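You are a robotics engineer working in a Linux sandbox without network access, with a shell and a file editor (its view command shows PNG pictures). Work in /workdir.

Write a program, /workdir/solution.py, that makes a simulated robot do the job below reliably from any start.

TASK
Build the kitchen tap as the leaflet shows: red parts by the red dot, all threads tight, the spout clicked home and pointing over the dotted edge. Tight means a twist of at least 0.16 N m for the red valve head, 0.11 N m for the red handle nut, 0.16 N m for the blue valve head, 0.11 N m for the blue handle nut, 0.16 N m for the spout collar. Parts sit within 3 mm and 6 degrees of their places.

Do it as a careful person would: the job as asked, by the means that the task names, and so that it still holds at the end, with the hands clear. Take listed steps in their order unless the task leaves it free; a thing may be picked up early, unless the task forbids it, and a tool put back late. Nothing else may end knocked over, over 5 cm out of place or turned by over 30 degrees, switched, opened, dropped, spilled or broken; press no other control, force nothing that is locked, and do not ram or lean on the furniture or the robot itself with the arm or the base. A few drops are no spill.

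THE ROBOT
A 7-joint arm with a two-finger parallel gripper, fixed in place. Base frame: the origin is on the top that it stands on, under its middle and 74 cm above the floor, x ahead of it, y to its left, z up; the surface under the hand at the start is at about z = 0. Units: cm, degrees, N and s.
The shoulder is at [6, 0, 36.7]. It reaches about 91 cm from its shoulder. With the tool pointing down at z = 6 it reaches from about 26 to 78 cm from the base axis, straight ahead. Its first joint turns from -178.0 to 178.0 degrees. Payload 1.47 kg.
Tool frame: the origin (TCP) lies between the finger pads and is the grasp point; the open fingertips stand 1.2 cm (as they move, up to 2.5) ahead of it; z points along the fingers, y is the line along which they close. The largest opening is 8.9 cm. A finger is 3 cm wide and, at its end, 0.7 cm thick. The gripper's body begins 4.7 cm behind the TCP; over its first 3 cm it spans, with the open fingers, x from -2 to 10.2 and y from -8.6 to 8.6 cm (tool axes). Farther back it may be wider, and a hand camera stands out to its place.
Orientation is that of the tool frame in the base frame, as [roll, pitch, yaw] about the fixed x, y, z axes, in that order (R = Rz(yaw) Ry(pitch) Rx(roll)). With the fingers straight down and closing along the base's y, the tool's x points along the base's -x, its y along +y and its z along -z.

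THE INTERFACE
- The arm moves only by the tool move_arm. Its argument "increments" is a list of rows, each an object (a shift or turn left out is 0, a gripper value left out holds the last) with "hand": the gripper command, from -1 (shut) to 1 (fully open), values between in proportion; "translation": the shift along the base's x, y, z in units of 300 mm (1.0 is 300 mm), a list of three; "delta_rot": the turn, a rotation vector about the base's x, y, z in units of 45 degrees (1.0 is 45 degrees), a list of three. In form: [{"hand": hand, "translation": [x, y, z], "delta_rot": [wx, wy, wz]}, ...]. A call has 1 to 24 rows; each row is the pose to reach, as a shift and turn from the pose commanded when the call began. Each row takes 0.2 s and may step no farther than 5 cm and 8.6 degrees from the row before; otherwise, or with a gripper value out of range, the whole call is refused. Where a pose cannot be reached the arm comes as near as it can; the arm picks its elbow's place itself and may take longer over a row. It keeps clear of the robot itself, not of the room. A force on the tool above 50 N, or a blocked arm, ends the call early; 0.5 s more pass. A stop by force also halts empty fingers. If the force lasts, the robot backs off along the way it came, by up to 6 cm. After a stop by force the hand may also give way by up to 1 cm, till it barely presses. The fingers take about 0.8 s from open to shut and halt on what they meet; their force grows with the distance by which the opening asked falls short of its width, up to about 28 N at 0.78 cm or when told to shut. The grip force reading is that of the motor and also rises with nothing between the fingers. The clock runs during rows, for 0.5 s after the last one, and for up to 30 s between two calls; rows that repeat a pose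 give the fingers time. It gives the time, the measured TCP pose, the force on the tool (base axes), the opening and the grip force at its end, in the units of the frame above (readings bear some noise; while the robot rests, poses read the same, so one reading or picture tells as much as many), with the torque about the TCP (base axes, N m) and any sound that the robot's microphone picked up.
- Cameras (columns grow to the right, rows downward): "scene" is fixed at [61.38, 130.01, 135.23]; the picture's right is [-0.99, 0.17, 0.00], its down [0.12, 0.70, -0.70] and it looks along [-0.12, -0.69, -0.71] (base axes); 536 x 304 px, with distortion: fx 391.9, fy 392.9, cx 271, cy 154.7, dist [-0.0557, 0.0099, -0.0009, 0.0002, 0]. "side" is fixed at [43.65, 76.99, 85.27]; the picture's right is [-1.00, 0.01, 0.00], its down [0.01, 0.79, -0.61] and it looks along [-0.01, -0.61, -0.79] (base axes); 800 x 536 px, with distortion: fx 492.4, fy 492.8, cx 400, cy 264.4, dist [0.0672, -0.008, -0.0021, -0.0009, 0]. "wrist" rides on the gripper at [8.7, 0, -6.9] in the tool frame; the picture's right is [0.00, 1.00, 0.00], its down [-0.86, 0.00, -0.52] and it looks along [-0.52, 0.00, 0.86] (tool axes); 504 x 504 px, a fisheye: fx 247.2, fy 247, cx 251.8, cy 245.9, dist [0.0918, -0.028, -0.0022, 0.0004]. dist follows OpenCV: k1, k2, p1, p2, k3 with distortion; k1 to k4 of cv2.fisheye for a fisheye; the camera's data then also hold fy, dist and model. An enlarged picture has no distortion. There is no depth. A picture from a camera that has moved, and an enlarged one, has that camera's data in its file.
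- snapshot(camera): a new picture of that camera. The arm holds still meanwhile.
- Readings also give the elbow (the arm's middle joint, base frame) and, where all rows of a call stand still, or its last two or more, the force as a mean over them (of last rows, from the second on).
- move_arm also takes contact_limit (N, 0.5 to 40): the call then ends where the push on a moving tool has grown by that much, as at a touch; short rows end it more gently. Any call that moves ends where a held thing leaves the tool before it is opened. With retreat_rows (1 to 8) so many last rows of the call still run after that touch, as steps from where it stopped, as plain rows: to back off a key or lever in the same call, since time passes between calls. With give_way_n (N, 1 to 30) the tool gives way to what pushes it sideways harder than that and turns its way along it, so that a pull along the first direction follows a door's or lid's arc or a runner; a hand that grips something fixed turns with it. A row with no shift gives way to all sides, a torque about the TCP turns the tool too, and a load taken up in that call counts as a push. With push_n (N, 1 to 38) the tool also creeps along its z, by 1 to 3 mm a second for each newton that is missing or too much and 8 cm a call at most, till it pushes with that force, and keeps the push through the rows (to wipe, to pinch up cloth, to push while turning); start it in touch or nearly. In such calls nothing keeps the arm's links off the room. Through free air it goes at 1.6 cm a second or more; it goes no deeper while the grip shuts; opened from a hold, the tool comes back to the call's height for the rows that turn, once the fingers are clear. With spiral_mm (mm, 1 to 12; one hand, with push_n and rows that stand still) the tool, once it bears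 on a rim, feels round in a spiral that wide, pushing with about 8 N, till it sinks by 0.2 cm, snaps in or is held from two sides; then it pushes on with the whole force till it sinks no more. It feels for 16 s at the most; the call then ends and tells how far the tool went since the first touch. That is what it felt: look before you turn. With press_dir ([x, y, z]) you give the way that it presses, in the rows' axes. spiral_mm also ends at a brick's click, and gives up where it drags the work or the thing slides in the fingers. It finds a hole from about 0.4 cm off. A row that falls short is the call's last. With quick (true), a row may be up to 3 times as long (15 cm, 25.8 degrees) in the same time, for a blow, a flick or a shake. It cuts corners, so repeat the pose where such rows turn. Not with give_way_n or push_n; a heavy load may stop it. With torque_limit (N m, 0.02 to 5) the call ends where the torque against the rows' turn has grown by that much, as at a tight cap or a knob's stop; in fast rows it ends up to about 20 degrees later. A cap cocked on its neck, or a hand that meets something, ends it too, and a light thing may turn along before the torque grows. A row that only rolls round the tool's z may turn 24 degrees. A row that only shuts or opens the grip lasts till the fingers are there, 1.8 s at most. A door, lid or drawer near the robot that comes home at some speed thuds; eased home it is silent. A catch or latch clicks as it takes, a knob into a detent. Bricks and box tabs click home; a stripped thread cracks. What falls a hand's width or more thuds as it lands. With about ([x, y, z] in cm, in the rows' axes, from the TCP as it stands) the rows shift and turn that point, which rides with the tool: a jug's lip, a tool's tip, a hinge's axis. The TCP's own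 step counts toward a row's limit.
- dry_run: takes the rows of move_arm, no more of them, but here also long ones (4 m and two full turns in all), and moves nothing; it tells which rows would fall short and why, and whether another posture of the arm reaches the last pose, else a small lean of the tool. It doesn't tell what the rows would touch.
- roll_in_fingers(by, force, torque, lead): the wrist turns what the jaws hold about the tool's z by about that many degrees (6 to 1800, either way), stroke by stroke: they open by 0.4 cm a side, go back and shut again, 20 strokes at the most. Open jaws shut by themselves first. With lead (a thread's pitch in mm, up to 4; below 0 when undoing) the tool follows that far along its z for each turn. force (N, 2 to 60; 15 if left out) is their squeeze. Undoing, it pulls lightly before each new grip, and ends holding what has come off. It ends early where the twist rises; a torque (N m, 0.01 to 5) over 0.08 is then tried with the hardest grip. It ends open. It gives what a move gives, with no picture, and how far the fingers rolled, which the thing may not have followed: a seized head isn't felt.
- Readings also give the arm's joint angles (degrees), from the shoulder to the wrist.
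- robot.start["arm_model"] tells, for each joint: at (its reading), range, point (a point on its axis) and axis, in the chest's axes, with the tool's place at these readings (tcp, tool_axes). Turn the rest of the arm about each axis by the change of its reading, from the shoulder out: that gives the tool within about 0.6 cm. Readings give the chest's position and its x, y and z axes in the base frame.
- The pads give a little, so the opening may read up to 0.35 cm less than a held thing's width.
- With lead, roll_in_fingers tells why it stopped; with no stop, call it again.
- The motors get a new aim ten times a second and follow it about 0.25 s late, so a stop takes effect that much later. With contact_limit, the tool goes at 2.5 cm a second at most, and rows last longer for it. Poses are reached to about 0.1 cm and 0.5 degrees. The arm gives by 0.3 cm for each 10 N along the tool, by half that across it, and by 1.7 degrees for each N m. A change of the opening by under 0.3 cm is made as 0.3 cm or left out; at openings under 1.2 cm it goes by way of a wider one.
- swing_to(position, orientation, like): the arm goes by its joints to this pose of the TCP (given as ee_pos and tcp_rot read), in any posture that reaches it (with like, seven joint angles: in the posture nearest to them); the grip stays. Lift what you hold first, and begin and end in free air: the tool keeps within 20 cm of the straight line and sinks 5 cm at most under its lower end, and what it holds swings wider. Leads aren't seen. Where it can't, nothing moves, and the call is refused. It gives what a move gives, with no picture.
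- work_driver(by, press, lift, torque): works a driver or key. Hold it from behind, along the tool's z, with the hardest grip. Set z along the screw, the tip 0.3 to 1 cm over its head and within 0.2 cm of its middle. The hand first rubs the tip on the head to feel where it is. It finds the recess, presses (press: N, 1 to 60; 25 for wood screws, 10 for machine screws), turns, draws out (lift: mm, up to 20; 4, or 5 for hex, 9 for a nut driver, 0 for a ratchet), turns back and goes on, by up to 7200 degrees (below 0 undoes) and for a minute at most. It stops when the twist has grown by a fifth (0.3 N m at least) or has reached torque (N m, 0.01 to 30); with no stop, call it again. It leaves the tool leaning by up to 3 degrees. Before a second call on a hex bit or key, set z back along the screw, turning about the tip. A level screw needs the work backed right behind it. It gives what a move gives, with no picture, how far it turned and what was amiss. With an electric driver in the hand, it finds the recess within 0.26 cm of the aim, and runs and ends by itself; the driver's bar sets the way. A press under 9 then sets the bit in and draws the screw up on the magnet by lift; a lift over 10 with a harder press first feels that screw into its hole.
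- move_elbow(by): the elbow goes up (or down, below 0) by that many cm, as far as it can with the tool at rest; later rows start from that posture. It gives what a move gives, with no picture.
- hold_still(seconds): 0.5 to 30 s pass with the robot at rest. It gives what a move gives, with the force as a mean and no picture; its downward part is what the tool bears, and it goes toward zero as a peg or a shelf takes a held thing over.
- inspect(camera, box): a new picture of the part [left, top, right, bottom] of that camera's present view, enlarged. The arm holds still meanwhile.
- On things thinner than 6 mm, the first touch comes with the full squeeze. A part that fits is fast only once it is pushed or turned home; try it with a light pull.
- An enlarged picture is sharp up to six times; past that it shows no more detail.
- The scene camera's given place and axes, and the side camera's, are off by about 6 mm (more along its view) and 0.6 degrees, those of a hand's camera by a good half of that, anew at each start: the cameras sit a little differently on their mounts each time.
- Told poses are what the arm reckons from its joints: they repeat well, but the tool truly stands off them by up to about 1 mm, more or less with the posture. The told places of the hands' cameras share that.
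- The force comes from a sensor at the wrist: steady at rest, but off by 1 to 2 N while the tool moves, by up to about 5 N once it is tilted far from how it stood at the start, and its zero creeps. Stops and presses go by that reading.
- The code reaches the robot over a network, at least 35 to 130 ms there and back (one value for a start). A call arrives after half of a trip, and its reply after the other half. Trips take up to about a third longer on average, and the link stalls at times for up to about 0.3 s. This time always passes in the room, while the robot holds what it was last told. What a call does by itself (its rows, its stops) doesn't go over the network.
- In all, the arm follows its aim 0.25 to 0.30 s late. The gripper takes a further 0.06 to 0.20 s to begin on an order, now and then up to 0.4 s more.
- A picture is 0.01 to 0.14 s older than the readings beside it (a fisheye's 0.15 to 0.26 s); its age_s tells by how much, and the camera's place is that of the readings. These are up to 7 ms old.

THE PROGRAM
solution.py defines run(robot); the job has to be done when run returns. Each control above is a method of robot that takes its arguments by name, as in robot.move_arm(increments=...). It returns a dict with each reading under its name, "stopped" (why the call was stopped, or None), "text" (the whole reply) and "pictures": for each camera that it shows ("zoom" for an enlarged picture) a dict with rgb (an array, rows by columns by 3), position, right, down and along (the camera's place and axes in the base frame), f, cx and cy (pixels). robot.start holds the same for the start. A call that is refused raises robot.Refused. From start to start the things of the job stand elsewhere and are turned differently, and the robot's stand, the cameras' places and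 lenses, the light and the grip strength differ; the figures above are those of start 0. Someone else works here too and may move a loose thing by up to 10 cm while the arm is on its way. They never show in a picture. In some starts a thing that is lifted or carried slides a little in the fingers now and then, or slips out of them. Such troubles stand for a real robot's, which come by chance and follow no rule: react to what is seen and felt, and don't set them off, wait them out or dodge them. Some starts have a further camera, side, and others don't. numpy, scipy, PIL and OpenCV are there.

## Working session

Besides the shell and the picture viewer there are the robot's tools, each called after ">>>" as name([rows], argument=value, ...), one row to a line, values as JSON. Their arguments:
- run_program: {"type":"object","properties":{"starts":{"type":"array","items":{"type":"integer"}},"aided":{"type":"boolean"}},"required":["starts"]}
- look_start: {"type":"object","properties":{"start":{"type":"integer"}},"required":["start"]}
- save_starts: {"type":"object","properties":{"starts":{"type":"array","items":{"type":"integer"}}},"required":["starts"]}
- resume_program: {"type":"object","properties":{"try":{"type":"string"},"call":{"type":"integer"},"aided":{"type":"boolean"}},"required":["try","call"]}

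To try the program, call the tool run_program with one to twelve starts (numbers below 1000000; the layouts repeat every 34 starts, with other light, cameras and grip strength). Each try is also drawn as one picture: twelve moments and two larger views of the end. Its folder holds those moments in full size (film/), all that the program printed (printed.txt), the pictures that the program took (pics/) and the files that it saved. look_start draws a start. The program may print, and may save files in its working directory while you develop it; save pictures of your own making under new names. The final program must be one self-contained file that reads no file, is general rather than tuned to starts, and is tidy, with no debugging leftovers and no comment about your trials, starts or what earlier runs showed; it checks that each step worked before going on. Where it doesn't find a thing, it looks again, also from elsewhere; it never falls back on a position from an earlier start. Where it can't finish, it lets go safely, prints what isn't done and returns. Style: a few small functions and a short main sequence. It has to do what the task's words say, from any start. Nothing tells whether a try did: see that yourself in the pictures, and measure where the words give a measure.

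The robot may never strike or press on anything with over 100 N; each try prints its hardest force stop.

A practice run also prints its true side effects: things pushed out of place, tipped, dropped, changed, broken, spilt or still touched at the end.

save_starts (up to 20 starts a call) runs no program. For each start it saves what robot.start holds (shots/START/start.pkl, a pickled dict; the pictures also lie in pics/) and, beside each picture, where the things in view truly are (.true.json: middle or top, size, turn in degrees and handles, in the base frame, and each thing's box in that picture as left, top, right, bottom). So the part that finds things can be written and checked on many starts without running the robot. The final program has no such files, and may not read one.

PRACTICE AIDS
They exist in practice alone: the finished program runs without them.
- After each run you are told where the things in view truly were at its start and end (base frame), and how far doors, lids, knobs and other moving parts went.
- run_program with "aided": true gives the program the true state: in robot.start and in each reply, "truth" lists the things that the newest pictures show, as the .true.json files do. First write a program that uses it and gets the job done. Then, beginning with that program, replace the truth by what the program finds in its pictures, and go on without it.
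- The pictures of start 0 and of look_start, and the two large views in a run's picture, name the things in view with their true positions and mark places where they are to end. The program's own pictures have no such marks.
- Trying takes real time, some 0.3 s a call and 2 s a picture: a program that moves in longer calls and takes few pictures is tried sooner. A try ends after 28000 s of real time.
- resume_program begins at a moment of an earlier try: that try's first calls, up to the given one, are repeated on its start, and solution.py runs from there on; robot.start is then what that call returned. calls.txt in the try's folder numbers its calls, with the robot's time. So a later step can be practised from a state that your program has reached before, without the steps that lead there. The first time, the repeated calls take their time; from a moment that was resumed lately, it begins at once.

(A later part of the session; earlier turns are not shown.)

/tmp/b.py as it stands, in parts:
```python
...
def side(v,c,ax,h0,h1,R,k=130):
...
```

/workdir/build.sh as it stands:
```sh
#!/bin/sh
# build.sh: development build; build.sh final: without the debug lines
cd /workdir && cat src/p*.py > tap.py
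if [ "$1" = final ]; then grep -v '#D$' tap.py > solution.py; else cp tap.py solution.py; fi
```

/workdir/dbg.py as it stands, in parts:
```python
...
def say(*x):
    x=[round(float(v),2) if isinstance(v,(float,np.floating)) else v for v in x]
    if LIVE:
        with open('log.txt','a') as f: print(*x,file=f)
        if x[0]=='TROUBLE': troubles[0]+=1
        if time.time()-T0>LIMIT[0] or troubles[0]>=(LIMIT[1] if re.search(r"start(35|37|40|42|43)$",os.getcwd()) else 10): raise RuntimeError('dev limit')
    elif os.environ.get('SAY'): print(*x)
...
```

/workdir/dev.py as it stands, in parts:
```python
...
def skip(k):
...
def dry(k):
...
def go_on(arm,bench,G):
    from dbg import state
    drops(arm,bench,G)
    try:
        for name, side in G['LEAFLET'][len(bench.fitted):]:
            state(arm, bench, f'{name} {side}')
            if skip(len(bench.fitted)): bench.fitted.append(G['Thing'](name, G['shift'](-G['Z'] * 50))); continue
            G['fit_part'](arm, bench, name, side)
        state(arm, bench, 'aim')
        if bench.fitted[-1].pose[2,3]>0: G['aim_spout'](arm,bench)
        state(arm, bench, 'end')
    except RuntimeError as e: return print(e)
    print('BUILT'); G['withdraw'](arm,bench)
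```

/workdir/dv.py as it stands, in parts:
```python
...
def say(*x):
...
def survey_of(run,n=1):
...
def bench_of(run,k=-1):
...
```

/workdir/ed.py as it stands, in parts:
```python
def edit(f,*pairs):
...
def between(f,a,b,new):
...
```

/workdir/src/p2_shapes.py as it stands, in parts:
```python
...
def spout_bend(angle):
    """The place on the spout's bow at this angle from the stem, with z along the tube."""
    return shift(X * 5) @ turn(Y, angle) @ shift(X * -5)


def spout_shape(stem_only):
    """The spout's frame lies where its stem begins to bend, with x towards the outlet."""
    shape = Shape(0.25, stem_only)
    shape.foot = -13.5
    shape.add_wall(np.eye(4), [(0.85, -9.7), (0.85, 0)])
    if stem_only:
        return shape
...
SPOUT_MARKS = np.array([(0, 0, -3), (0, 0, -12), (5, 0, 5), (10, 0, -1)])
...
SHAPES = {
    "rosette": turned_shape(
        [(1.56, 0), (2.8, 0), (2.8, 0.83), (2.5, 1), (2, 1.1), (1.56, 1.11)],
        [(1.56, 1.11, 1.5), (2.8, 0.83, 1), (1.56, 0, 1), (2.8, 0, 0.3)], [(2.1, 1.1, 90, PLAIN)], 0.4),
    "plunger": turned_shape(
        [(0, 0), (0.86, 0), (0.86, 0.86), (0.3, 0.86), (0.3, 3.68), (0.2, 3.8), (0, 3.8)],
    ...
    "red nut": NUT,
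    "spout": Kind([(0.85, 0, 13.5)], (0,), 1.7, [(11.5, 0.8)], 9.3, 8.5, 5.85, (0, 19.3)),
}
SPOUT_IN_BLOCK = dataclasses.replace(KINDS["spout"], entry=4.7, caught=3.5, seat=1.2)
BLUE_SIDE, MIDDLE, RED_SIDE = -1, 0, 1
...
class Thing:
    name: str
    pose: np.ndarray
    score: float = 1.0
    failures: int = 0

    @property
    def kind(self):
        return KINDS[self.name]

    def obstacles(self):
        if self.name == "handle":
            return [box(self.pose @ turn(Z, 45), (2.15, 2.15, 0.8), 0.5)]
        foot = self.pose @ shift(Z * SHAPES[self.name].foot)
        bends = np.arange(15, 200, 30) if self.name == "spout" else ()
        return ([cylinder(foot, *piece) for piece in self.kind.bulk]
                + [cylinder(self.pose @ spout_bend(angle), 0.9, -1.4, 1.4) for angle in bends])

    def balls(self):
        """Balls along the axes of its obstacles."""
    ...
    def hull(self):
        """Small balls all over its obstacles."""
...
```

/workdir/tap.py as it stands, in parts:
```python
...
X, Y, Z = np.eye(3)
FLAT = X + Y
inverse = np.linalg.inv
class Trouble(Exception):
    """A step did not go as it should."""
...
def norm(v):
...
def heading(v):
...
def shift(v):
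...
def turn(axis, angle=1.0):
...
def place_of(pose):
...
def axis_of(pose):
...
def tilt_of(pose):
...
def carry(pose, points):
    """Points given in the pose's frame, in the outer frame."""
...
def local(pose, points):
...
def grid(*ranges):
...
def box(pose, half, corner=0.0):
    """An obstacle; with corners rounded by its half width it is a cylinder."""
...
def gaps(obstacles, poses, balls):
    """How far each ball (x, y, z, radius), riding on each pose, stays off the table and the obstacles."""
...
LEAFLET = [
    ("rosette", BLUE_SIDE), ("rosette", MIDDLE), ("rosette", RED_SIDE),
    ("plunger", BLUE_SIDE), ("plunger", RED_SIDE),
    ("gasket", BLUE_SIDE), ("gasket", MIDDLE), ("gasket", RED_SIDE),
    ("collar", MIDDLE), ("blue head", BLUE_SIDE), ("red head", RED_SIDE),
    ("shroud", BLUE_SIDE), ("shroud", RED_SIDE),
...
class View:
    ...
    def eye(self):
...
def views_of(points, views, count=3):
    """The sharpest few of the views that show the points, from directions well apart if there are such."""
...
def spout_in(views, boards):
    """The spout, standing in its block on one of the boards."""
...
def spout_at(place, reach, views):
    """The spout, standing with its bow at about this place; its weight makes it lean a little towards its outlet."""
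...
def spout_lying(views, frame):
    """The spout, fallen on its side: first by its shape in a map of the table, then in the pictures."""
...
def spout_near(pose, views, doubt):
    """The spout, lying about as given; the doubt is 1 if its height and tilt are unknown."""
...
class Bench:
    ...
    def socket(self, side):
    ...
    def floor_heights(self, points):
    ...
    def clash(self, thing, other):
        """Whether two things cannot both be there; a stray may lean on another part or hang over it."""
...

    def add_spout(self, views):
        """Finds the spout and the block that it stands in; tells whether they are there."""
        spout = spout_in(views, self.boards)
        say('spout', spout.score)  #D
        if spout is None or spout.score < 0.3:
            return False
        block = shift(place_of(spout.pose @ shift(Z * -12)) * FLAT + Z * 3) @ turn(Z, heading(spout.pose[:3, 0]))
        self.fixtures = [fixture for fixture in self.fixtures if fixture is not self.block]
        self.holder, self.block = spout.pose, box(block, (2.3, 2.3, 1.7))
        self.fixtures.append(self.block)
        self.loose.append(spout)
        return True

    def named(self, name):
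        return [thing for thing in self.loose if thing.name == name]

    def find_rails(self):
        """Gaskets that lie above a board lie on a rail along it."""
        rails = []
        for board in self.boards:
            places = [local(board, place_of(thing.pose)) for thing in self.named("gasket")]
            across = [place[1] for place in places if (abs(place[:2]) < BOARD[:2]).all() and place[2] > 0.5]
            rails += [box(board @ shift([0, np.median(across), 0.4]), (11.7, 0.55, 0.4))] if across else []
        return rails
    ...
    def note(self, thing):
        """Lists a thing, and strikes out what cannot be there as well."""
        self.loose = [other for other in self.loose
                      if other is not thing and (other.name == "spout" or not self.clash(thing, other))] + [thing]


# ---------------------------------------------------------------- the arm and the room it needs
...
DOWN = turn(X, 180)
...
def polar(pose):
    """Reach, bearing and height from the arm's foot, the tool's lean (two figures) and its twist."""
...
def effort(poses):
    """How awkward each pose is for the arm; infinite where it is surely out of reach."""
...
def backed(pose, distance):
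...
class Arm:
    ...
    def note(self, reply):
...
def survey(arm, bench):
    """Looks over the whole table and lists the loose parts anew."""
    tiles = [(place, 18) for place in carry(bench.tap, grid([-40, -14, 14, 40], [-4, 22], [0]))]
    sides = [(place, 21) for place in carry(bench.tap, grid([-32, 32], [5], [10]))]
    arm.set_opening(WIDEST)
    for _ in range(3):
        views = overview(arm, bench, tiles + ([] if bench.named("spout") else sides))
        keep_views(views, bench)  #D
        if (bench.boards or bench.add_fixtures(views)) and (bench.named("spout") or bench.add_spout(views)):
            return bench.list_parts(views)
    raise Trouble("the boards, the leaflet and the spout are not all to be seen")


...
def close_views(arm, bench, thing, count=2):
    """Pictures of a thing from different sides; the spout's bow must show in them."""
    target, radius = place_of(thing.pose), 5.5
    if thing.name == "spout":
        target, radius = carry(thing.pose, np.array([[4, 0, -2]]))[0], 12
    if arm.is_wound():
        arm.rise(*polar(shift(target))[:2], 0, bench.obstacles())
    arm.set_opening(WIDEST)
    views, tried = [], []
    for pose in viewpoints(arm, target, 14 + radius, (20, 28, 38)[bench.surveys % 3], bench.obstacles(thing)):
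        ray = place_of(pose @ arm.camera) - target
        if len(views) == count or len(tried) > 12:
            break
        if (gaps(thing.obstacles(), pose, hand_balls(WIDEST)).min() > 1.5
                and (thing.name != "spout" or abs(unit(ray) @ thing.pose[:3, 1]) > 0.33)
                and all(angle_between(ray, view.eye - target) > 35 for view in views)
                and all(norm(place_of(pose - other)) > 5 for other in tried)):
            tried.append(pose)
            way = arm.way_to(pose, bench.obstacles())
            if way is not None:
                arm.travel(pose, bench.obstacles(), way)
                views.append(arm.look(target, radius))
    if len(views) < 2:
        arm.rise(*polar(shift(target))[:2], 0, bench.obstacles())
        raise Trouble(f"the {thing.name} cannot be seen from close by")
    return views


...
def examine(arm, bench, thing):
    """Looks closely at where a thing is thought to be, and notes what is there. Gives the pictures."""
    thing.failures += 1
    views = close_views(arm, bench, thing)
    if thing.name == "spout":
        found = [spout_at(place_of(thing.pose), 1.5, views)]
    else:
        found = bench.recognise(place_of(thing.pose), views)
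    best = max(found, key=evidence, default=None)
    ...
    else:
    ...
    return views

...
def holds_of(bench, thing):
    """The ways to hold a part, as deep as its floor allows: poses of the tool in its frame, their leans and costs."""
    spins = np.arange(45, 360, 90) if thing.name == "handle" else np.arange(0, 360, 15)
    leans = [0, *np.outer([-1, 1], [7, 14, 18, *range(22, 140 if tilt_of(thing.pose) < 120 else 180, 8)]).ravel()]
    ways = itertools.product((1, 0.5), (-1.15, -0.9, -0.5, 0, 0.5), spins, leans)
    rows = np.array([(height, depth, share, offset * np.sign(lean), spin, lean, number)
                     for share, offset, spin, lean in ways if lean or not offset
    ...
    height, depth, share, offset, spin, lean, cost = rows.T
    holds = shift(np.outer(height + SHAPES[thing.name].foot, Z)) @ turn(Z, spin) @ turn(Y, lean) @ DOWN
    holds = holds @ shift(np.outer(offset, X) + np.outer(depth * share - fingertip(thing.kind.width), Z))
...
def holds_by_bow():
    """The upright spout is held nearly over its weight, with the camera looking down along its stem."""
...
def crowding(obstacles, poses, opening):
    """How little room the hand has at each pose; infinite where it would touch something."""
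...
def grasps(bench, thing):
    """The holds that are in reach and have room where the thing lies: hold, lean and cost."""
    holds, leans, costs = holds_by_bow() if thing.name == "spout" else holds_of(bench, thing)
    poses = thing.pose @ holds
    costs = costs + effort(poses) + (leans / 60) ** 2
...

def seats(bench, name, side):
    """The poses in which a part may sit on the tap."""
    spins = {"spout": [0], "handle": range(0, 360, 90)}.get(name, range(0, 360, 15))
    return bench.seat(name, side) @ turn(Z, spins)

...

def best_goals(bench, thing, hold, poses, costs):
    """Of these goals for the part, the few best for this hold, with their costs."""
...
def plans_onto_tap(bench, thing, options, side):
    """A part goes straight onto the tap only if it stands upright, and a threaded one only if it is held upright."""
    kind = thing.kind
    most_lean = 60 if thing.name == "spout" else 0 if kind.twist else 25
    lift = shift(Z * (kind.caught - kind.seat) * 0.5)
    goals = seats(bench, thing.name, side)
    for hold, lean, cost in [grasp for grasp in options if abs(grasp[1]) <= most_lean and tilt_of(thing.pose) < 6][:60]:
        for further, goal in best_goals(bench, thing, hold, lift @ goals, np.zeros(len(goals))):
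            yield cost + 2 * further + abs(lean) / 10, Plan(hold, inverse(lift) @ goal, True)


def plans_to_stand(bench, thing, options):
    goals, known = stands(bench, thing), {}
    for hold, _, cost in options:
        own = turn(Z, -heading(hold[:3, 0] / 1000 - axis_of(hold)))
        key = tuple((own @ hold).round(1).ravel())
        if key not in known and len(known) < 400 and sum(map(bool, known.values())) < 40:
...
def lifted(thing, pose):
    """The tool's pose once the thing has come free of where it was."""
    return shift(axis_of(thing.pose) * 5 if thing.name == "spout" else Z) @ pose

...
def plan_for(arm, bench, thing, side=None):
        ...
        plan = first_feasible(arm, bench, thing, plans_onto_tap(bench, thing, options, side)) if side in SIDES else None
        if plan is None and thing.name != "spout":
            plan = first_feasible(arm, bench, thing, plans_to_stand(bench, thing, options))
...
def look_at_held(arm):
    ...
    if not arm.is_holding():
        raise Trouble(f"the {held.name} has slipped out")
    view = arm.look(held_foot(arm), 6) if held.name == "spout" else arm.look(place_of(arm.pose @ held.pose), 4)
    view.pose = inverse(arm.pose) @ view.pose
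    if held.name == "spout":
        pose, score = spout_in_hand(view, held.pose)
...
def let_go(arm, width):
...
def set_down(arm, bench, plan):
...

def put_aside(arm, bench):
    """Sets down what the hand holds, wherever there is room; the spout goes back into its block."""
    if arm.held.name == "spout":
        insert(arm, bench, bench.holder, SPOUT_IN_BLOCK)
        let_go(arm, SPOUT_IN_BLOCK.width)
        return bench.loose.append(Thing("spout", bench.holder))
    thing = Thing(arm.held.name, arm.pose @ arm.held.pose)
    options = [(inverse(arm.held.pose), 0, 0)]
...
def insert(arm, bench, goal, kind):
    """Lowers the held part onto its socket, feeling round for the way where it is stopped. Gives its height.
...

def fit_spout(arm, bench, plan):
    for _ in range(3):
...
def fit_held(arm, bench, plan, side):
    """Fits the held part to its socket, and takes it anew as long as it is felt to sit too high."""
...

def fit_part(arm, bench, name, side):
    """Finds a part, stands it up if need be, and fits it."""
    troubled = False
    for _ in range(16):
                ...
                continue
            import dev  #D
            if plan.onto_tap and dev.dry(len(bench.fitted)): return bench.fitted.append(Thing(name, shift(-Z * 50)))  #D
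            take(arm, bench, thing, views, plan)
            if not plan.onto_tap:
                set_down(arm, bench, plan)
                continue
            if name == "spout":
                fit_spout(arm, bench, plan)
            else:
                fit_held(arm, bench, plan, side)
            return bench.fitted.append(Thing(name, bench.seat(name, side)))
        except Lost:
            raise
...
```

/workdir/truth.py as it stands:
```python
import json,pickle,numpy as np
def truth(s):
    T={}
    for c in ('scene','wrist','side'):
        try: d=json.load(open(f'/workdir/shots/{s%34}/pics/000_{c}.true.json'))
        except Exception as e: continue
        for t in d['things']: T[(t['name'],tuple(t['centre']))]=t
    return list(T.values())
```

```bash
cd /workdir && cp -r src src_bak7 && cat ed.py && cat > /tmp/e1.py <<'EOF'
from ed import *
between('p4','    def add_spout(self, views):','    def named(self, name):','''    def add_spout(self, views):
        """Finds the spout in its block or, if it may have fallen, in its socket or on its side."""
        seat = place_of(self.seat("spout", MIDDLE))
        near = views_of(seat + np.outer([-4, 1, 6], Z), views, 4)
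        searches = [(0.3, lambda: spout_in(views, self.boards)),
                    (0.3, lambda: spout_at(seat, 0.3, near) if len(near) > 1 else None),
                    (0.2, lambda: spout_lying(views, self.tap @ shift(Z * 1.8)))]
        for least, look in searches[:3 if "spout" in self.strays else 1]:
            spout = look()
            say('spout', spout and spout.score)  #D
            if spout and spout.score > least:
                self.note(spout)
                return True
        return False

    def note_block(self, spout):
        foot = carry(spout.pose, Z[None] * -11.8)[0]
        frame = shift(foot * FLAT) @ turn(Z, heading(spout.pose[:3, 0]))
        self.fixtures = [fixture for fixture in self.fixtures if fixture is not self.block]
        self.holder, self.block = shift(Z * (foot[2] + 11.8)) @ frame, box(frame @ shift(Z * 3), (2.3, 2.3, 1.7))
        self.fixtures.append(self.block)

''')
edit('p4',('''                      if other is not thing and (other.name == "spout" or not self.clash(thing, other))] + [thing]''',
'''                      if other is not thing and (other.name == "spout" or not self.clash(thing, other))] + [thing]
        if thing.name == "spout" and thing.stands and norm(place_of(thing.pose - self.tap)[:2]) > 3:
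            self.note_block(thing)'''))
edit('p2',('''    def obstacles(self):
        if self.name == "handle":''','''    @property
    def stands(self):
        return tilt_of(self.pose) < 6

    def obstacles(self):
        if self.name == "handle":'''),
('1.7, [(11.5, 0.8)], 9.3','1.7, [(11.5, 0.8), (10, 0.8)], 9.3'))
edit('p6',('''        found = [spout_at(place_of(thing.pose), 1.5, views)]''','''        found = [spout_at(place_of(thing.pose), 1.5, views) if thing.stands else spout_near(thing.pose, views, 0.6)]'''),
('''grid([-32, 32], [5], [10])''','''grid([-32, 32, 0][:2 + ("spout" in bench.strays)], [5], [10])'''))
edit('p7',('''    holds, leans, costs = holds_by_bow() if thing.name == "spout" else holds_of(bench, thing)
''','''    holds, leans, costs = holds_by_bow() if thing.name == "spout" and thing.stands else holds_of(bench, thing)
'''),
('''    rows = np.array([(height, depth, share, offset * np.sign(lean), spin, lean, number)''','''    rows = np.array([(height, depth, share, offset * np.sign(lean), spin, lean, number)'''),
('''    ways = itertools.product((1, 0.5), (-1.15''','''    if thing.name == "spout":
        leans = range(26, 63, 4)  # at which the camera sees its foot
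    ways = itertools.product((1, 0.5), (-1.15'''),
('''def seats(bench, name, side):
    """The poses in which a part may sit on the tap."""
    spins = {"spout": [0], "handle": range(0, 360, 90)}.get(name, range(0, 360, 15))
    return bench.seat(name, side) @ turn(Z, spins)''','''def seats(bench, thing, side):
    """The poses in which a part may sit on the tap. A fallen spout is first stood there, pointing any way."""
    spins = {"spout": [0] if thing.stands else range(-120, 121, 15), "handle": range(0, 360, 90)}
    return bench.seat(thing.name, side) @ turn(Z, spins.get(thing.name, range(0, 360, 15)))'''),
('''    most_lean = 60 if thing.name == "spout" else 0 if kind.twist else 25
''','''    if thing.name != "spout":
        options = [grasp for grasp in options if thing.stands and abs(grasp[1]) <= (0 if kind.twist else 25)]
'''),
('''    goals = seats(bench, thing.name, side)
    for hold, lean, cost in [grasp for grasp in options if abs(grasp[1]) <= most_lean and tilt_of(thing.pose) < 6][:60]:''','''    goals = seats(bench, thing, side)
    for hold, lean, cost in options[:60]:'''),
('''if thing.name == "spout" else Z) @ pose''','''if thing.name == "spout" and thing.stands else Z) @ pose'''))
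edit('p8',('''def put_aside(arm, bench):''','''def stand_spout(arm, bench, pose, kind):
    """Leaves the spout standing loosely in its block or its socket."""
    insert(arm, bench, pose, kind)
    let_go(arm, kind.width)
    bench.loose.append(Thing("spout", pose))


def put_aside(arm, bench):'''),
('''        insert(arm, bench, bench.holder, SPOUT_IN_BLOCK)
        let_go(arm, SPOUT_IN_BLOCK.width)
        return bench.loose.append(Thing("spout", bench.holder))
''','''        return stand_spout(arm, bench, bench.holder, SPOUT_IN_BLOCK)
'''),
('''            if not plan.onto_tap:
                set_down(arm, bench, plan)
                continue
            if name == "spout":
                fit_spout(arm, bench, plan)
            else:
                fit_held(arm, bench, plan, side)
            return bench.fitted.append(Thing(name, bench.seat(name, side)))
''','''            if not plan.onto_tap:
                set_down(arm, bench, plan)
            elif name == "spout" and not thing.stands:
                stand_spout(arm, bench, plan.goal, thing.kind)
            else:
                (fit_spout if name == "spout" else fit_held)(arm, bench, plan, side)
                return bench.fitted.append(Thing(name, bench.seat(name, side)))
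'''),
('def fit_spout(arm, bench, plan):','def fit_spout(arm, bench, plan, side):'))
EOF
./py /tmp/e1.py && cat s41.py && cat dv.py
```

```text
def edit(f,*pairs):
    import glob
    p=glob.glob('/workdir/src/'+f+'*')[0]; s=open(p).read()
    for a,b in pairs:
        assert a in s,(f,a)
        s=s.replace(a,b)
    open(p,'w').write(s)
def between(f,a,b,new):
    import glob
    p=glob.glob('/workdir/src/'+f+'*')[0]; s=open(p).read(); i=s.index(a); j=s.index(b,i) if b else len(s)
    open(p,'w').write(s[:i]+new+s[j:])
from dv import *
import tap as TP, dbg
TP.say=print
ims=[]
for a in sys.argv[1:]:
    run,n=a.split(':')
    T,V=survey_of(run,int(n)); t0=time.time()
    t=spout_lying(V,T@shift(Z*1.8)); print(a,local(T,place_of(t.pose)),'axis',axis_of(inverse(T)@t.pose),'y',t.pose[2,1].round(2),round(t.score,2),round(time.time()-t0,1))
    v=views_of(carry(t.pose,SPOUT_MARKS),V)[0]
    ims.append(overlay(v,[('spout',t.pose)],(carry(t.pose,np.array([[3,0,-3]]))[0],13),330))
mont(ims,'/tmp/m.png',5)
"dev helpers"
import sys,glob,re,pickle,time; sys.path.insert(0,'/workdir')
from tap import *
from mont import mont
from truth import truth
np.set_printoptions(precision=2,suppress=True,linewidth=190)
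KIND={'chrome rosette':'rosette','fibre gasket':'gasket','valve plunger':'plunger','chrome shroud':'shroud','cross handle':'handle','red valve head':'red head','blue valve head':'blue head','red handle nut':'red nut','blue handle nut':'blue nut','spout collar':'collar'}
def dataset(s): return pickle.load(open(glob.glob(f'/workdir/runs/00[68]_start{s}/views.pkl')[0],'rb'))
STARTS=[0,1,2,4,5,7,10,11,13,14,16,18,23,25,27,31]
def mk(v,mount=np.eye(4),z=1.0):
    A=np.array([v['right'],v['down'],v['along']]).T; d=A@[(252-v['cx'])/v['f'],(252-v['cy'])/v['f'],1]
    hand=()
    if 'R' in v:
        P=shift(v['p']); P[:3,:3]=v['R']; b=hand_balls(8.9); b=b[b[:,2]>-7]; hand=np.column_stack([carry(P,b[:,:3]),b[:,3]])
    return View(v,(z-v['position'][2])/d[2],mount,hand)
def overlay(view,items,crop=None,size=400,gamma=.7):
    im=(255*(view.rgb[...,::-1]/255.)**gamma).astype(np.uint8); o=np.zeros(2); k=size/im.shape[1]
    if crop is not None:
        c=view.project(np.array(crop[0],float)); h=crop[1]/local(view.pose,np.array(crop[0],float))[2]*view.f; k=size/(2*h); o=c-h
    im=cv2.warpAffine(im,np.array([[k,0,-o[0]*k],[0,k,-o[1]*k]]),(size,size),flags=cv2.INTER_CUBIC)
    for sh,pose in items:
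        sh=SHAPES[sh] if isinstance(sh,str) else sh
        p,_,w=sh.outline(local(pose,view.eye))
        for u in (view.project(carry(pose,p[::2]))-o)*k:
            if abs(u).max()<3000: cv2.circle(im,(int(u[0]*16),int(u[1]*16)),10,(0,255,0),-1,cv2.LINE_AA,4)
    return im
def tpose(t): return shift(t['centre'])@turn(Z,t['yaw'])@turn(Y,t['tilt'])
def mount(s):
    x=np.load(f'/workdir/cal{s}.npy'); return shift(x[:3])@turn(np.degrees(x[3:6]))
def parfit(make,x0,views,spans,free=None):
    "make(x)->(shape,pose); fits x by edges"
    x=np.array(x0,float); logs=[v.logs() for v in views]
    from scipy.spatial import cKDTree
    for span in spans:
        sh,pose=make(x); J=[];r=[];W=[]
        alt=[make(x+0.02*np.eye(len(x))[k]) for k in range(len(x))]
        for v,L in zip(views,logs):
            p,a,w,o,c=edges_in(v,sh,pose,span)
            if len(p)==0: continue
            cols=[]
            for s2,p2 in alt:
                q=carry(p2,s2.outline(local(p2,v.eye))[0]); d,i=cKDTree(q).query(p)
                cols.append(np.clip(((q[i]-p)*a).sum(1)/0.02,-2,2)*(d<.15))
            J.append(np.array(cols).T); r.append(o); W.append(w*c)
        J=np.vstack(J);r=np.hstack(r);W=np.hstack(W); st=np.zeros(len(x))
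        for _ in range(5):
            T=J.T*W/(1+((r-J@st)/(span/3))**2); st=np.linalg.solve(T@J+.02*np.eye(len(x)),T@r)
        x+=st
    return x
def loadpic(f,M=np.eye(4),z=3):
    import json
    j=json.load(open(f[:-4]+'.json')); j['rgb']=cv2.imread(f)[...,::-1].copy(); j['position']=np.array(j['position']); return mk(j,M,z)
def devarm(robot,M):
    if 'wrist' not in (robot.start.get('pictures') or {}):
        r=robot.hold_still(seconds=.5); r['pictures']=robot.snapshot(camera='wrist')['pictures']; robot.start=r
    a=Arm(robot); a.mount=M; return a
_log=None
def say(*x):
    global _log
    if _log is None: _log=open('log.txt','w')
    print(*x,file=_log,flush=True)
def extra(r): return ' '.join(l for l in r['text'].split('\n') if not re.match(r'(clock|ee_pos|tcp_rot|force|torque|opening|grasp_force|joint|elbow|chest|mean|stopped in)',l))[:300]
def shapefit(make,x0,groups,spans):
    "groups: [(pose,views)], all poses fitted along with the shape's figures"
    from scipy.spatial import cKDTree
    x=np.array(x0,float); poses=[g[0] for g in groups]; n=len(x)
    for span in spans:
        sh=make(x); alt=[make(x+0.01*np.eye(n)[k]) for k in range(n)]; J=[];r=[];W=[]
        for gi,(_,views) in enumerate(groups):
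            pose=poses[gi]
            for v in views:
                p,a,w,o,c=edges_in(v,sh,pose,span)
                if len(p)==0: continue
                B=np.zeros((len(p),n+6*len(groups)))
                for k,s2 in enumerate(alt):
                    q=carry(pose,s2.outline(local(pose,v.eye))[0]); d,i=cKDTree(q).query(p); B[:,k]=np.clip(((q[i]-p)*a).sum(1)/0.01,-2,2)*(d<.04)
                B[:,n+6*gi:n+6*gi+6]=np.hstack([a,np.radians(np.cross(p-place_of(pose),a))*10])
                J.append(B); r.append(o); W.append(w*c)
        J=np.vstack(J);r=np.hstack(r);W=np.hstack(W); st=np.zeros(J.shape[1])
        for _ in range(5):
            T=J.T*W/(1+((r-J@st)/(span/3))**2); st=np.linalg.solve(T@J+.02*np.eye(len(st)),T@r)
        x+=st[:n]; poses=[shift(st[n+6*g:n+6*g+3])@turned(P,10*st[n+6*g+3:n+6*g+6]) for g,P in enumerate(poses)]
    return x,poses
def profile_view(v,P,h,rmax=2,k=130,gamma=.55,shape=None):
    ax=axis_of(P); e=unit(np.cross(ax,v.eye-place_of(P))); foot=place_of(P)-ax*h/2
    hs=np.arange(-.5,h+.5,1/k); rs=np.arange(-rmax,rmax,1/k)
    im=cv2.remap(v.rgb,np.float32(v.project(foot+hs[None,:,None]*ax+rs[:,None,None]*e)),None,1); im=(255*(im[...,::-1]/255.)**gamma).astype(np.uint8).copy()
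    for a in np.arange(0,h+.5,.5): cv2.putText(im,f'{a:g}',(int((a+.5)*k)-5,24),0,.4,(0,255,255)); cv2.line(im,(int((a+.5)*k),0),(int((a+.5)*k),10),(0,255,255))
    if shape is not None:
        for s in(-1,1): cv2.polylines(im,[np.int32([((p[1]+h/2+.5)*k,(s*p[0]+rmax)*k) for p in shape.profile])],False,(0,255,0))
    return im
def unpack(d):
    v=View.__new__(View); v.pose,v.f,v.centre,v.pixel=d['pose'],d['f'],d['centre'],d['pixel']; v.rgb=cv2.imdecode(d['jpg'],1)
    v.clear=np.unpackbits(d['clear'])[:v.rgb.shape[0]*v.rgb.shape[1]].reshape(v.rgb.shape[:2]); v.told=v.pose; return v
def survey_of(run,n=1):
    T,V=pickle.load(open(f'/workdir/runs/{run}/survey{n}.pkl','rb')); return T,[unpack(d) for d in V]
def kept(run,n):
    d=pickle.load(open(f'/workdir/runs/{run}/k/{n:03d}.pkl','rb')); return Thing(d['name'],d['pose']),unpack(d['v'])
def bench_of(run,k=-1):
    d=pickle.load(open(sorted(glob.glob(f'/workdir/runs/{run}/st/*.pkl'))[k],'rb'))['bench']
    b=Bench(d['tap']); b.__dict__.update(d)
    for n in('loose','fitted','doubtful'): setattr(b,n,[Thing(**t) for t in d.get(n,[])])
    return b
```

```bash
cd /workdir && cat > /tmp/e2.py <<'EOF'
from ed import *
edit('p2',('return tilt_of(self.pose) < 6','return tilt_of(self.pose) < (15 if self.name == "spout" else 6)'))
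edit('p8',('def fit_spout(arm, bench, plan, side):','def fit_spout(arm, bench, plan):'),
('''            elif name == "spout" and not thing.stands:
                stand_spout(arm, bench, plan.goal, thing.kind)
            else:
                (fit_spout if name == "spout" else fit_held)(arm, bench, plan, side)
                return bench.fitted.append(Thing(name, bench.seat(name, side)))
''','''            elif name != "spout":
                return fit_held(arm, bench, plan, side)
            elif thing.stands:
                return fit_spout(arm, bench, plan)
            else:
                stand_spout(arm, bench, plan.goal, thing.kind)
'''),
('''            if plan.onto_tap and dev.dry(len(bench.fitted)): return bench.fitted.append(Thing(name, shift(-Z * 50)))  #D
''',''),('''            import dev  #D
''',''),
('''            fit_part(arm, bench, name, side)
        aim_spout''','''            fit_part(arm, bench, name, side)
            bench.fitted.append(Thing(name, bench.seat(name, side)))
        aim_spout'''))
EOF
./py /tmp/e2.py && sed -i "s/            G\['fit_part'\](arm, bench, name, side)/            G['fit_part'](arm, bench, name, side); bench.fitted.append(G['Thing'](name, bench.seat(name, side)))/" dev.py && ./build.sh && cat > s42.py <<'EOF'
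from dv import *
import tap as TP
for s in (35,37,40,42,43):
    run=f'020_start{s}'
    T,V=survey_of(run,2); b=bench_of(run); b.loose=[]; b.strays={'spout'}
    b.fitted=[Thing(n,b.seat(n,sd)) for n,sd in LEAFLET[:17]]
    t0=time.time(); ok=b.add_spout(V); t=b.named('spout')[0]
    t.pose[2,3]=max(t.pose[2,3],b.floor_heights(place_of(t.pose)[None])[0]+.85)
    print(s,ok,local(T,place_of(t.pose)),polar(t.pose)[:2],round(t.score,2),round(time.time()-t0,1))
    t0=time.time(); g=grasps(b,t); P=sorted(plans_onto_tap(b,t,g,0),key=lambda o:o[0]); print('  ',len(g),len(P),round(time.time()-t0,1))
    for c,p in P[:3]: print('   ',round(c,1),place_of(p.hold),polar(t.pose@p.hold).round(),polar(p.goal@p.hold).round(),heading((inverse(T)@p.goal)[:3,0]).round())
EOF
./py s42.py
```

```text
35 True [-14.67   7.15   1.76] [19.56 16.01] 0.25 13.3
   0 0 0.1
37 True [-29.62   0.64   2.04] [ 30.73 -71.7 ] 0.33 13.4
   4 12 0.2
    14.9 [ 0.58 -2.16 -1.38] [ 31. -69.   4.  23. -15.  64.] [ 34. -14.  18. -30.  54.  29.] 45.0
    14.9 [ 0.58 -2.16 -1.38] [ 31. -69.   4.  23. -15.  64.] [ 34. -14.  18. -30.  54.  29.] 45.0
    15.2 [ 0.58 -2.16 -1.38] [ 31. -69.   4.  23. -15.  64.] [ 34. -13.  18. -42.  45.  43.] 60.0
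40 True [-24.4    4.4    2.04] [ 22.17 -11.5 ] 0.36 11.8
   0 0 0.1
42 True [ 5.09 30.04  1.05] [20.6  51.01] 0.35 11.2
   0 0 0.1
43 True [-44.8    1.48   1.84] [ 39.   -93.03] 0.25 10.2
   47 141 0.4
    11.7 [-0.   -1.7  -0.64] [ 38. -93.   4.  37.  44. 151.] [ 34. -16.  19.   0.  38.  -0.] 30.0
    11.7 [-0.   -1.7  -0.64] [ 38. -93.   4.  37.  44. 151.] [ 34. -15.  19.  -9.  37.  14.] 45.0
    11.8 [-0.   -1.7  -0.64] [ 38. -93.   4.  37.  44. 151.] [ 34. -14.  19. -18.  33.  29.] 60.0
```

```bash
cd /workdir && cat > /tmp/e3.py <<'EOF'
from ed import *
edit('p7',('''    if thing.name == "spout":
        leans = range(26, 63, 4)  # at which the camera sees its foot
''',''),
('''def best_goals(''','''def lays(bench, thing):
    """Poses in which to lay the spout on a board, so that the hand can lean over its stem, with their costs."""
    spots = np.vstack([carry(board, grid(*[np.arange(-6, 7, 3)] * 2, [1.05])) for board in bench.boards])
    number, bearing, face = grid(range(len(spots)), np.arange(0, 360, 30), [-90, 90]).astype(int).T
    poses = shift(spots[number]) @ turn(Z, bearing) @ turn(X, face) @ shift([-3, 0, 3])
    again = backed(poses @ shift(-Z * 2) @ turn(Z, face) @ turn(Y, 42) @ DOWN, 3.5)
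    room = gaps(bench.rails + bench.fixtures, poses, Thing("spout", np.eye(4)).hull()).min(1)
    return poses, np.where(room > 0.5, 3 * effort(again) + crowding(bench.obstacles(thing), again, 3), np.inf)


def best_goals('''),
('''    """A part goes straight onto the tap only if it stands upright, and a threaded one only if it is held upright."""
    kind = thing.kind
    if thing.name != "spout":
        options = [grasp for grasp in options if thing.stands and abs(grasp[1]) <= (0 if kind.twist else 25)]
''','''    """A part goes straight onto the tap only if it stands upright, and a threaded one only if it is held upright.

    A fallen spout has to be held so that the camera sees its foot.
    """
    kind = thing.kind
    if thing.name != "spout":
        options = [grasp for grasp in options if thing.stands and abs(grasp[1]) <= (0 if kind.twist else 25)]
    elif not thing.stands:
        options = [grasp for grasp in options if 25 < grasp[1] < 63]
'''),
('''    goals, known = stands(bench, thing), {}
''','''    goals, known = lays(bench, thing) if thing.name == "spout" else stands(bench, thing), {}
'''),
('''        own = turn(Z, -heading(hold[:3, 0] / 1000 - axis_of(hold)))
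''','''        own = turn(Z, 0 if thing.name == "spout" else -heading(hold[:3, 0] / 1000 - axis_of(hold)))
'''),
('''if plan is None and thing.name != "spout":''','''if plan is None and not (thing.name == "spout" and thing.stands):'''))
edit('p8',('''    """Sets down what the hand holds, wherever there is room; the spout goes back into its block."""
    if arm.held.name == "spout":''','''    """Sets down what the hand holds, wherever there is room; held by its bow, the spout goes back into its block."""
    if arm.held.name == "spout" and abs(arm.held.pose[1, 1]) > 0.9:'''),
('''        raise Trouble(f"the {held.name} has slipped out")
''','''        raise Trouble(f"the {held.name} has slipped out")
    if held.name == "spout" and tilt_of(arm.pose @ held.pose) > 60:
        return
'''))
EOF
./py /tmp/e3.py && ./build.sh && cat >> s42.py <<'EOF'
    t0=time.time(); P=sorted(plans_to_stand(b,t,g),key=lambda o:o[0]); print('  lay',len(P),round(time.time()-t0,1))
    for c,p in P[:2]:
        print('   ',round(c,1),place_of(p.hold),polar(t.pose@p.hold).round(),polar(p.goal@p.hold).round(),local(T,place_of(p.goal)))
    if P:
        t.pose=P[0][1].goal; g=grasps(b,t); P=sorted(plans_onto_tap(b,t,g,0),key=lambda o:o[0]); print('  then',len(g),len(P))
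        for c,p in P[:1]: print('   ',round(c,1),place_of(p.hold),polar(t.pose@p.hold).round(),polar(p.goal@p.hold).round(),heading((inverse(T)@p.goal)[:3,0]).round())
EOF
./py s42.py
```

```text
35 True [-14.67   7.15   1.76] [19.56 16.01] 0.25 13.9
   0 0 0.8
  lay 0 0.3
37 True [-29.62   0.64   2.04] [ 30.73 -71.7 ] 0.33 15.0
   356 12 0.7
    14.9 [ 0.58 -2.16 -1.38] [ 31. -69.   4.  23. -15.  64.] [ 34. -14.  18. -30.  54.  29.] 45.0
    14.9 [ 0.58 -2.16 -1.38] [ 31. -69.   4.  23. -15.  64.] [ 34. -14.  18. -30.  54.  29.] 45.0
    15.2 [ 0.58 -2.16 -1.38] [ 31. -69.   4.  23. -15.  64.] [ 34. -13.  18. -42.  45.  43.] 60.0
  lay 147 2.5
    7.7 [ 0.56 -2.08 -2.35] [ 32. -68.   4.   2.  -5.  62.] [ 52.  12.   4. -15.  -1. -11.] [25.51  0.53  2.24]
    7.7 [ 0.56 -2.08 -2.35] [ 32. -68.   4.   2.  -5.  62.] [ 48.  13.   4. -15.  -1. -12.] [22.51  3.52  2.24]
  then 325 72
    8.9 [-0.   -1.54 -0.33] [ 50.  12.   4. -12. -59. -12.] [ 34. -15.  19.  -0.  30.   1.] 30.0
40 True [-24.4    4.4    2.04] [ 22.17 -11.5 ] 0.36 14.2
   302 0 0.8
  lay 120 1.4
    5.7 [-0.   -1.83 -2.37] [24. -7.  4.  3. -2. 43.] [58. 61.  4. -0. -4. -1.] [28.64 -0.38  2.24]
    5.7 [-0.   -1.83 -2.37] [24. -7.  4.  3. -2. 43.] [54. 63.  4. -0. -4. -3.] [25.65  2.63  2.24]
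  then 289 72
    8.9 [-0.   -1.71 -0.62] [ 56.  61.   4.  -1. -52.  -1.] [35. 38. 19. -5. 38.  7.] 45.0
42 True [ 5.09 30.04  1.05] [20.6  51.01] 0.35 14.6
   184 0 0.5
  lay 234 0.9
    8.1 [ 0.56  2.07 -2.35] [23. 53.  3. 15.  5. 32.] [55. 25.  4. 15. -3.  4.] [33.75 10.09  2.25]
    8.1 [ 0.56  2.07 -2.35] [23. 53.  3. 15.  5. 32.] [52. 24.  4. 15. -2.  6.] [30.75 10.08  2.25]
  then 312 60
    9.8 [ 0.    1.71 -0.62] [ 53.  26.   4.   4. -52.   4.] [ 33. -19.  19.  36.  12. -71.] 135.0
43 True [-44.8    1.48   1.84] [ 39.   -93.03] 0.25 13.2
   279 78 0.8
    11.7 [-0.   -1.7  -0.64] [ 38. -93.   4.  37.  44. 151.] [ 34. -16.  19.   0.  38.  -0.] 30.0
    11.7 [-0.   -1.7  -0.64] [ 38. -93.   4.  37.  44. 151.] [ 34. -15.  19.  -9.  37.  14.] 45.0
    11.8 [-0.   -1.7  -0.64] [ 38. -93.   4.  37.  44. 151.] [ 34. -14.  19. -18.  33.  29.] 60.0
  lay 126 1.6
    7.9 [-0.   -1.95 -1.59] [ 38. -92.   4.  17.   9. 147.] [ 51.  11.   4.  -2. -12. -11.] [25.41  0.93  2.25]
    7.9 [-0.   -1.95 -1.59] [ 38. -92.   4.  17.   9. 147.] [ 47.  12.   4.  -3. -12. -12.] [22.41  3.93  2.25]
  then 323 72
    8.9 [-0.   -1.71 -0.62] [ 50.  11.   4. -10. -51. -11.] [ 34. -16.  19.   0.  38.  -0.] 30.0
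```

```bash
cd /workdir && cat > /tmp/t.py <<'EOF'
from dv import *
run='020_start35'
T,V=survey_of(run,2); b=bench_of(run); b.loose=[]; b.strays={'spout'}
t=spout_lying(V,T@shift(Z*1.8)); b.loose=[t]; t.pose[2,3]=2.04
print(carry(t.pose,SPOUT_MARKS), t.pose.round(2))
for a in (0,30,60,90,120,150,180):
    P=t.pose@spout_bend(a); H=shift(place_of(P)+Z*1.8)@turn(Z,heading(axis_of(P))+np.array([0,180]))[:,None]@turn(Y,[-20,-10,0,10,20])@DOWN; H=H.reshape(-1,4,4)
    print(a,place_of(P),effort(H).round(1),crowding(b.obstacles(t),H,2.9).round(1))
EOF
./py /tmp/t.py
```

```text
[[27.59  4.3   1.9 ]
 [35.96  1.    1.47]
 [18.32  2.58  2.08]
 [22.05 -4.26  1.59]] [[-0.37  0.03 -0.93 24.8 ]
 [-0.93 -0.05  0.37  5.4 ]
 [-0.04  1.    0.05  2.04]
 [ 0.    0.    0.    1.  ]]
0 [24.8   5.4   2.04] [2.1 2.  3.8 inf inf inf inf 1.9 0.1 0.2] [inf inf inf inf inf inf inf inf inf inf]
30 [22.23  5.69  2.13] [inf inf inf inf inf inf inf inf 0.4 0.1] [0.9 0.7 inf inf inf inf inf 1.  0.6 1.6]
60 [19.86  4.66  2.15] [3.1 inf inf inf inf inf inf inf inf 0.2] [inf inf inf inf inf inf inf inf 0.7 inf]
90 [18.32  2.58  2.08] [inf inf inf inf inf inf inf inf inf inf] [inf inf inf inf inf inf inf inf inf inf]
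120 [18.02  0.01  1.95] [inf inf inf inf inf inf inf inf inf inf] [inf inf inf inf inf inf inf inf inf inf]
150 [19.05 -2.36  1.79] [inf inf inf inf 1.3 3.  inf inf inf inf] [inf inf inf inf inf inf inf inf inf inf]
180 [21.12 -3.89  1.64] [inf inf inf 1.6 0.1 inf inf inf inf inf] [inf inf inf inf inf inf inf inf inf inf]
```

```bash
cd /workdir && cat > /tmp/e4.py <<'EOF'
from ed import *
edit('p2',('[(11.5, 0.8), (10, 0.8)], 9.3','[(height, 0.8) for height in (11.5, 10, 16, 19, 23)], 9.3'),
('''    return shift(X * 5) @ turn(Y, angle) @ shift(X * -5)
''','''    return shift(X * 5) @ turn(Y, angle) @ shift(X * -5)


def along(name, heights):
    """Places at these heights on a part's axis, which for the spout goes on round its bow."""
    own = heights + SHAPES[name].foot
    bent = np.maximum(own, 0) * (name == "spout")
    return spout_bend(np.degrees(bent / 5)) @ shift(np.outer(own - bent, Z))
'''))
edit('p7',('''    spins = np.arange(45, 360, 90) if thing.name == "handle" else np.arange(0, 360, 15)
''','''    spins = {"handle": range(45, 360, 90), "spout": (-105, -90, -75, 75, 90, 105)}.get(thing.name, range(0, 360, 15))
'''),
('''shift(np.outer(height + SHAPES[thing.name].foot, Z)) @ turn(Z, spin)''','''along(thing.name, height) @ turn(Z, spin)'''),
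('''if 25 < grasp[1] < 63]''','''if 25 < grasp[1] < 63 and abs(grasp[0][0, 3]) < 1 > grasp[0][2, 3]]'''),
('has to be held so that the camera sees its foot','has to be held by its stem, so that the camera sees its foot'))
edit('p7',('''    if thing.name != "spout":
        options = [grasp for grasp in options if thing.stands and abs(grasp[1]) <= (0 if kind.twist else 25)]
    elif not thing.stands:
        options = [grasp for grasp in options if 25 < grasp[1] < 63 and abs(grasp[0][0, 3]) < 1 > grasp[0][2, 3]]
''','''    if thing.name != "spout":
        options = [grasp for grasp in options if thing.stands and abs(grasp[1]) <= (0 if kind.twist else 25)]
    elif not thing.stands:
        options = [(hold, lean, cost) for hold, lean, cost in options if 25 < lean < 63 and place_of(hold)[2] < 0.5]
'''))
EOF
./py /tmp/e4.py && grep -n "along" src/* | head -20
```

```text
src/p1_geometry.py:4:frame lies in its middle, with z along its axis, upward as it sits on the tap.
src/p1_geometry.py:99:    """The pose, turned the shortest way till its z lies along the axis."""
src/p2_shapes.py:61:        along = (points - nearest)[:, None] + rays[:, None] * RAY_STEPS
src/p2_shapes.py:62:        rows = np.clip(along[..., 2] / CELL + 500, 0, 999).astype(int)
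src/p2_shapes.py:63:        columns = np.clip(norm(along[..., :2]) / CELL, 0, 199).astype(int)
src/p2_shapes.py:136:    """The place on the spout's bow at this angle from the stem, with z along the tube."""
src/p2_shapes.py:140:def along(name, heights):
src/p2_shapes.py:310:        """Balls along the axes of its obstacles."""
src/p3_vision.py:14:        self.told[:3, :3] = np.array([picture["right"], picture["down"], picture["along"]]).T
src/p3_vision.py:91:    along = np.cross(across, unit(view.eye - points))[:, None] * view.pixel
src/p3_vision.py:92:    before, after = view.sample(lines - along), view.sample(lines + along)
src/p4_finding.py:185:    """High where the picture is full of fine edges, as along a chrome tube."""
src/p4_finding.py:355:        """Gaskets that lie above a board lie on a rail along it."""
src/p5_arm.py:64:    """Poses along the straight way, without the start."""
src/p5_arm.py:71:    """Poses along the way up to this height, round the arm's foot (at this reach, if one is given) and down."""
src/p5_arm.py:161:        """Whether a dry run gets along these poses."""
src/p6_looking.py:54:    along, across, twist = ((0, 3, 0), (8, 14, 25), (-8, -4, -25))[bench.surveys % 3]
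src/p6_looking.py:56:    stations = carry(bench.tap, STATIONS + [along, across, 0])
src/p7_planning.py:25:    holds = along(thing.name, height) @ turn(Z, spin) @ turn(Y, lean) @ DOWN
src/p7_planning.py:37:    """The upright spout is held nearly over its weight, with the camera looking down along its stem."""
```

```bash
cd /workdir && cat > /tmp/e5.py <<'EOF'
from ed import *
edit('p2',('def along(name','def on_axis(name'))
edit('p7',('holds = along(','holds = on_axis('))
EOF
./py /tmp/e5.py && ./build.sh && ./py s42.py | grep -v "^    " ; sed -i 's/troubles\[0\]>=(LIMIT\[1\] if re.search(r"start(35|37|40|42|43)\$",os.getcwd()) else 10)/troubles[0]>=LIMIT[1]/' dbg.py && sed -n 11p dbg.py && echo "2400 5" > limit.txt && python3 - <<'EOF'
import json
a=[k for k in range(17) if k!=8]
d={}
for s,x in zip((35,37,40,42,43),(30,22,14,7,2)): d[str(s)]=a; d['drop%d'%s]=[[17,x]]
d['54']=[0,1,2,8,9,10,11,12,13,14,15,16,17]
json.dump(d,open('/workdir/skip.json','w'))
EOF
```

```text
35 True [-14.67   7.15   1.76] [19.56 16.01] 0.25 10.8
   8 0 0.4
  lay 20 0.4
  then 722 60
37 True [-29.62   0.64   2.04] [ 30.73 -71.7 ] 0.33 9.8
   1026 12 0.6
  lay 117 1.7
  then 1019 72
40 True [-24.4    4.4    2.04] [ 22.17 -11.5 ] 0.36 11.2
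   505 0 0.4
  lay 120 1.3
  then 962 72
42 True [ 5.09 30.04  1.05] [20.6  51.01] 0.35 10.5
   434 0 0.4
  lay 180 0.9
  then 1067 60
43 True [-44.8    1.48   1.84] [ 39.   -93.03] 0.25 10.4
   856 78 0.6
  lay 114 1.4
  then 1175 60
        if time.time()-T0>LIMIT[0] or troubles[0]>=LIMIT[1]: raise RuntimeError('dev limit')
```

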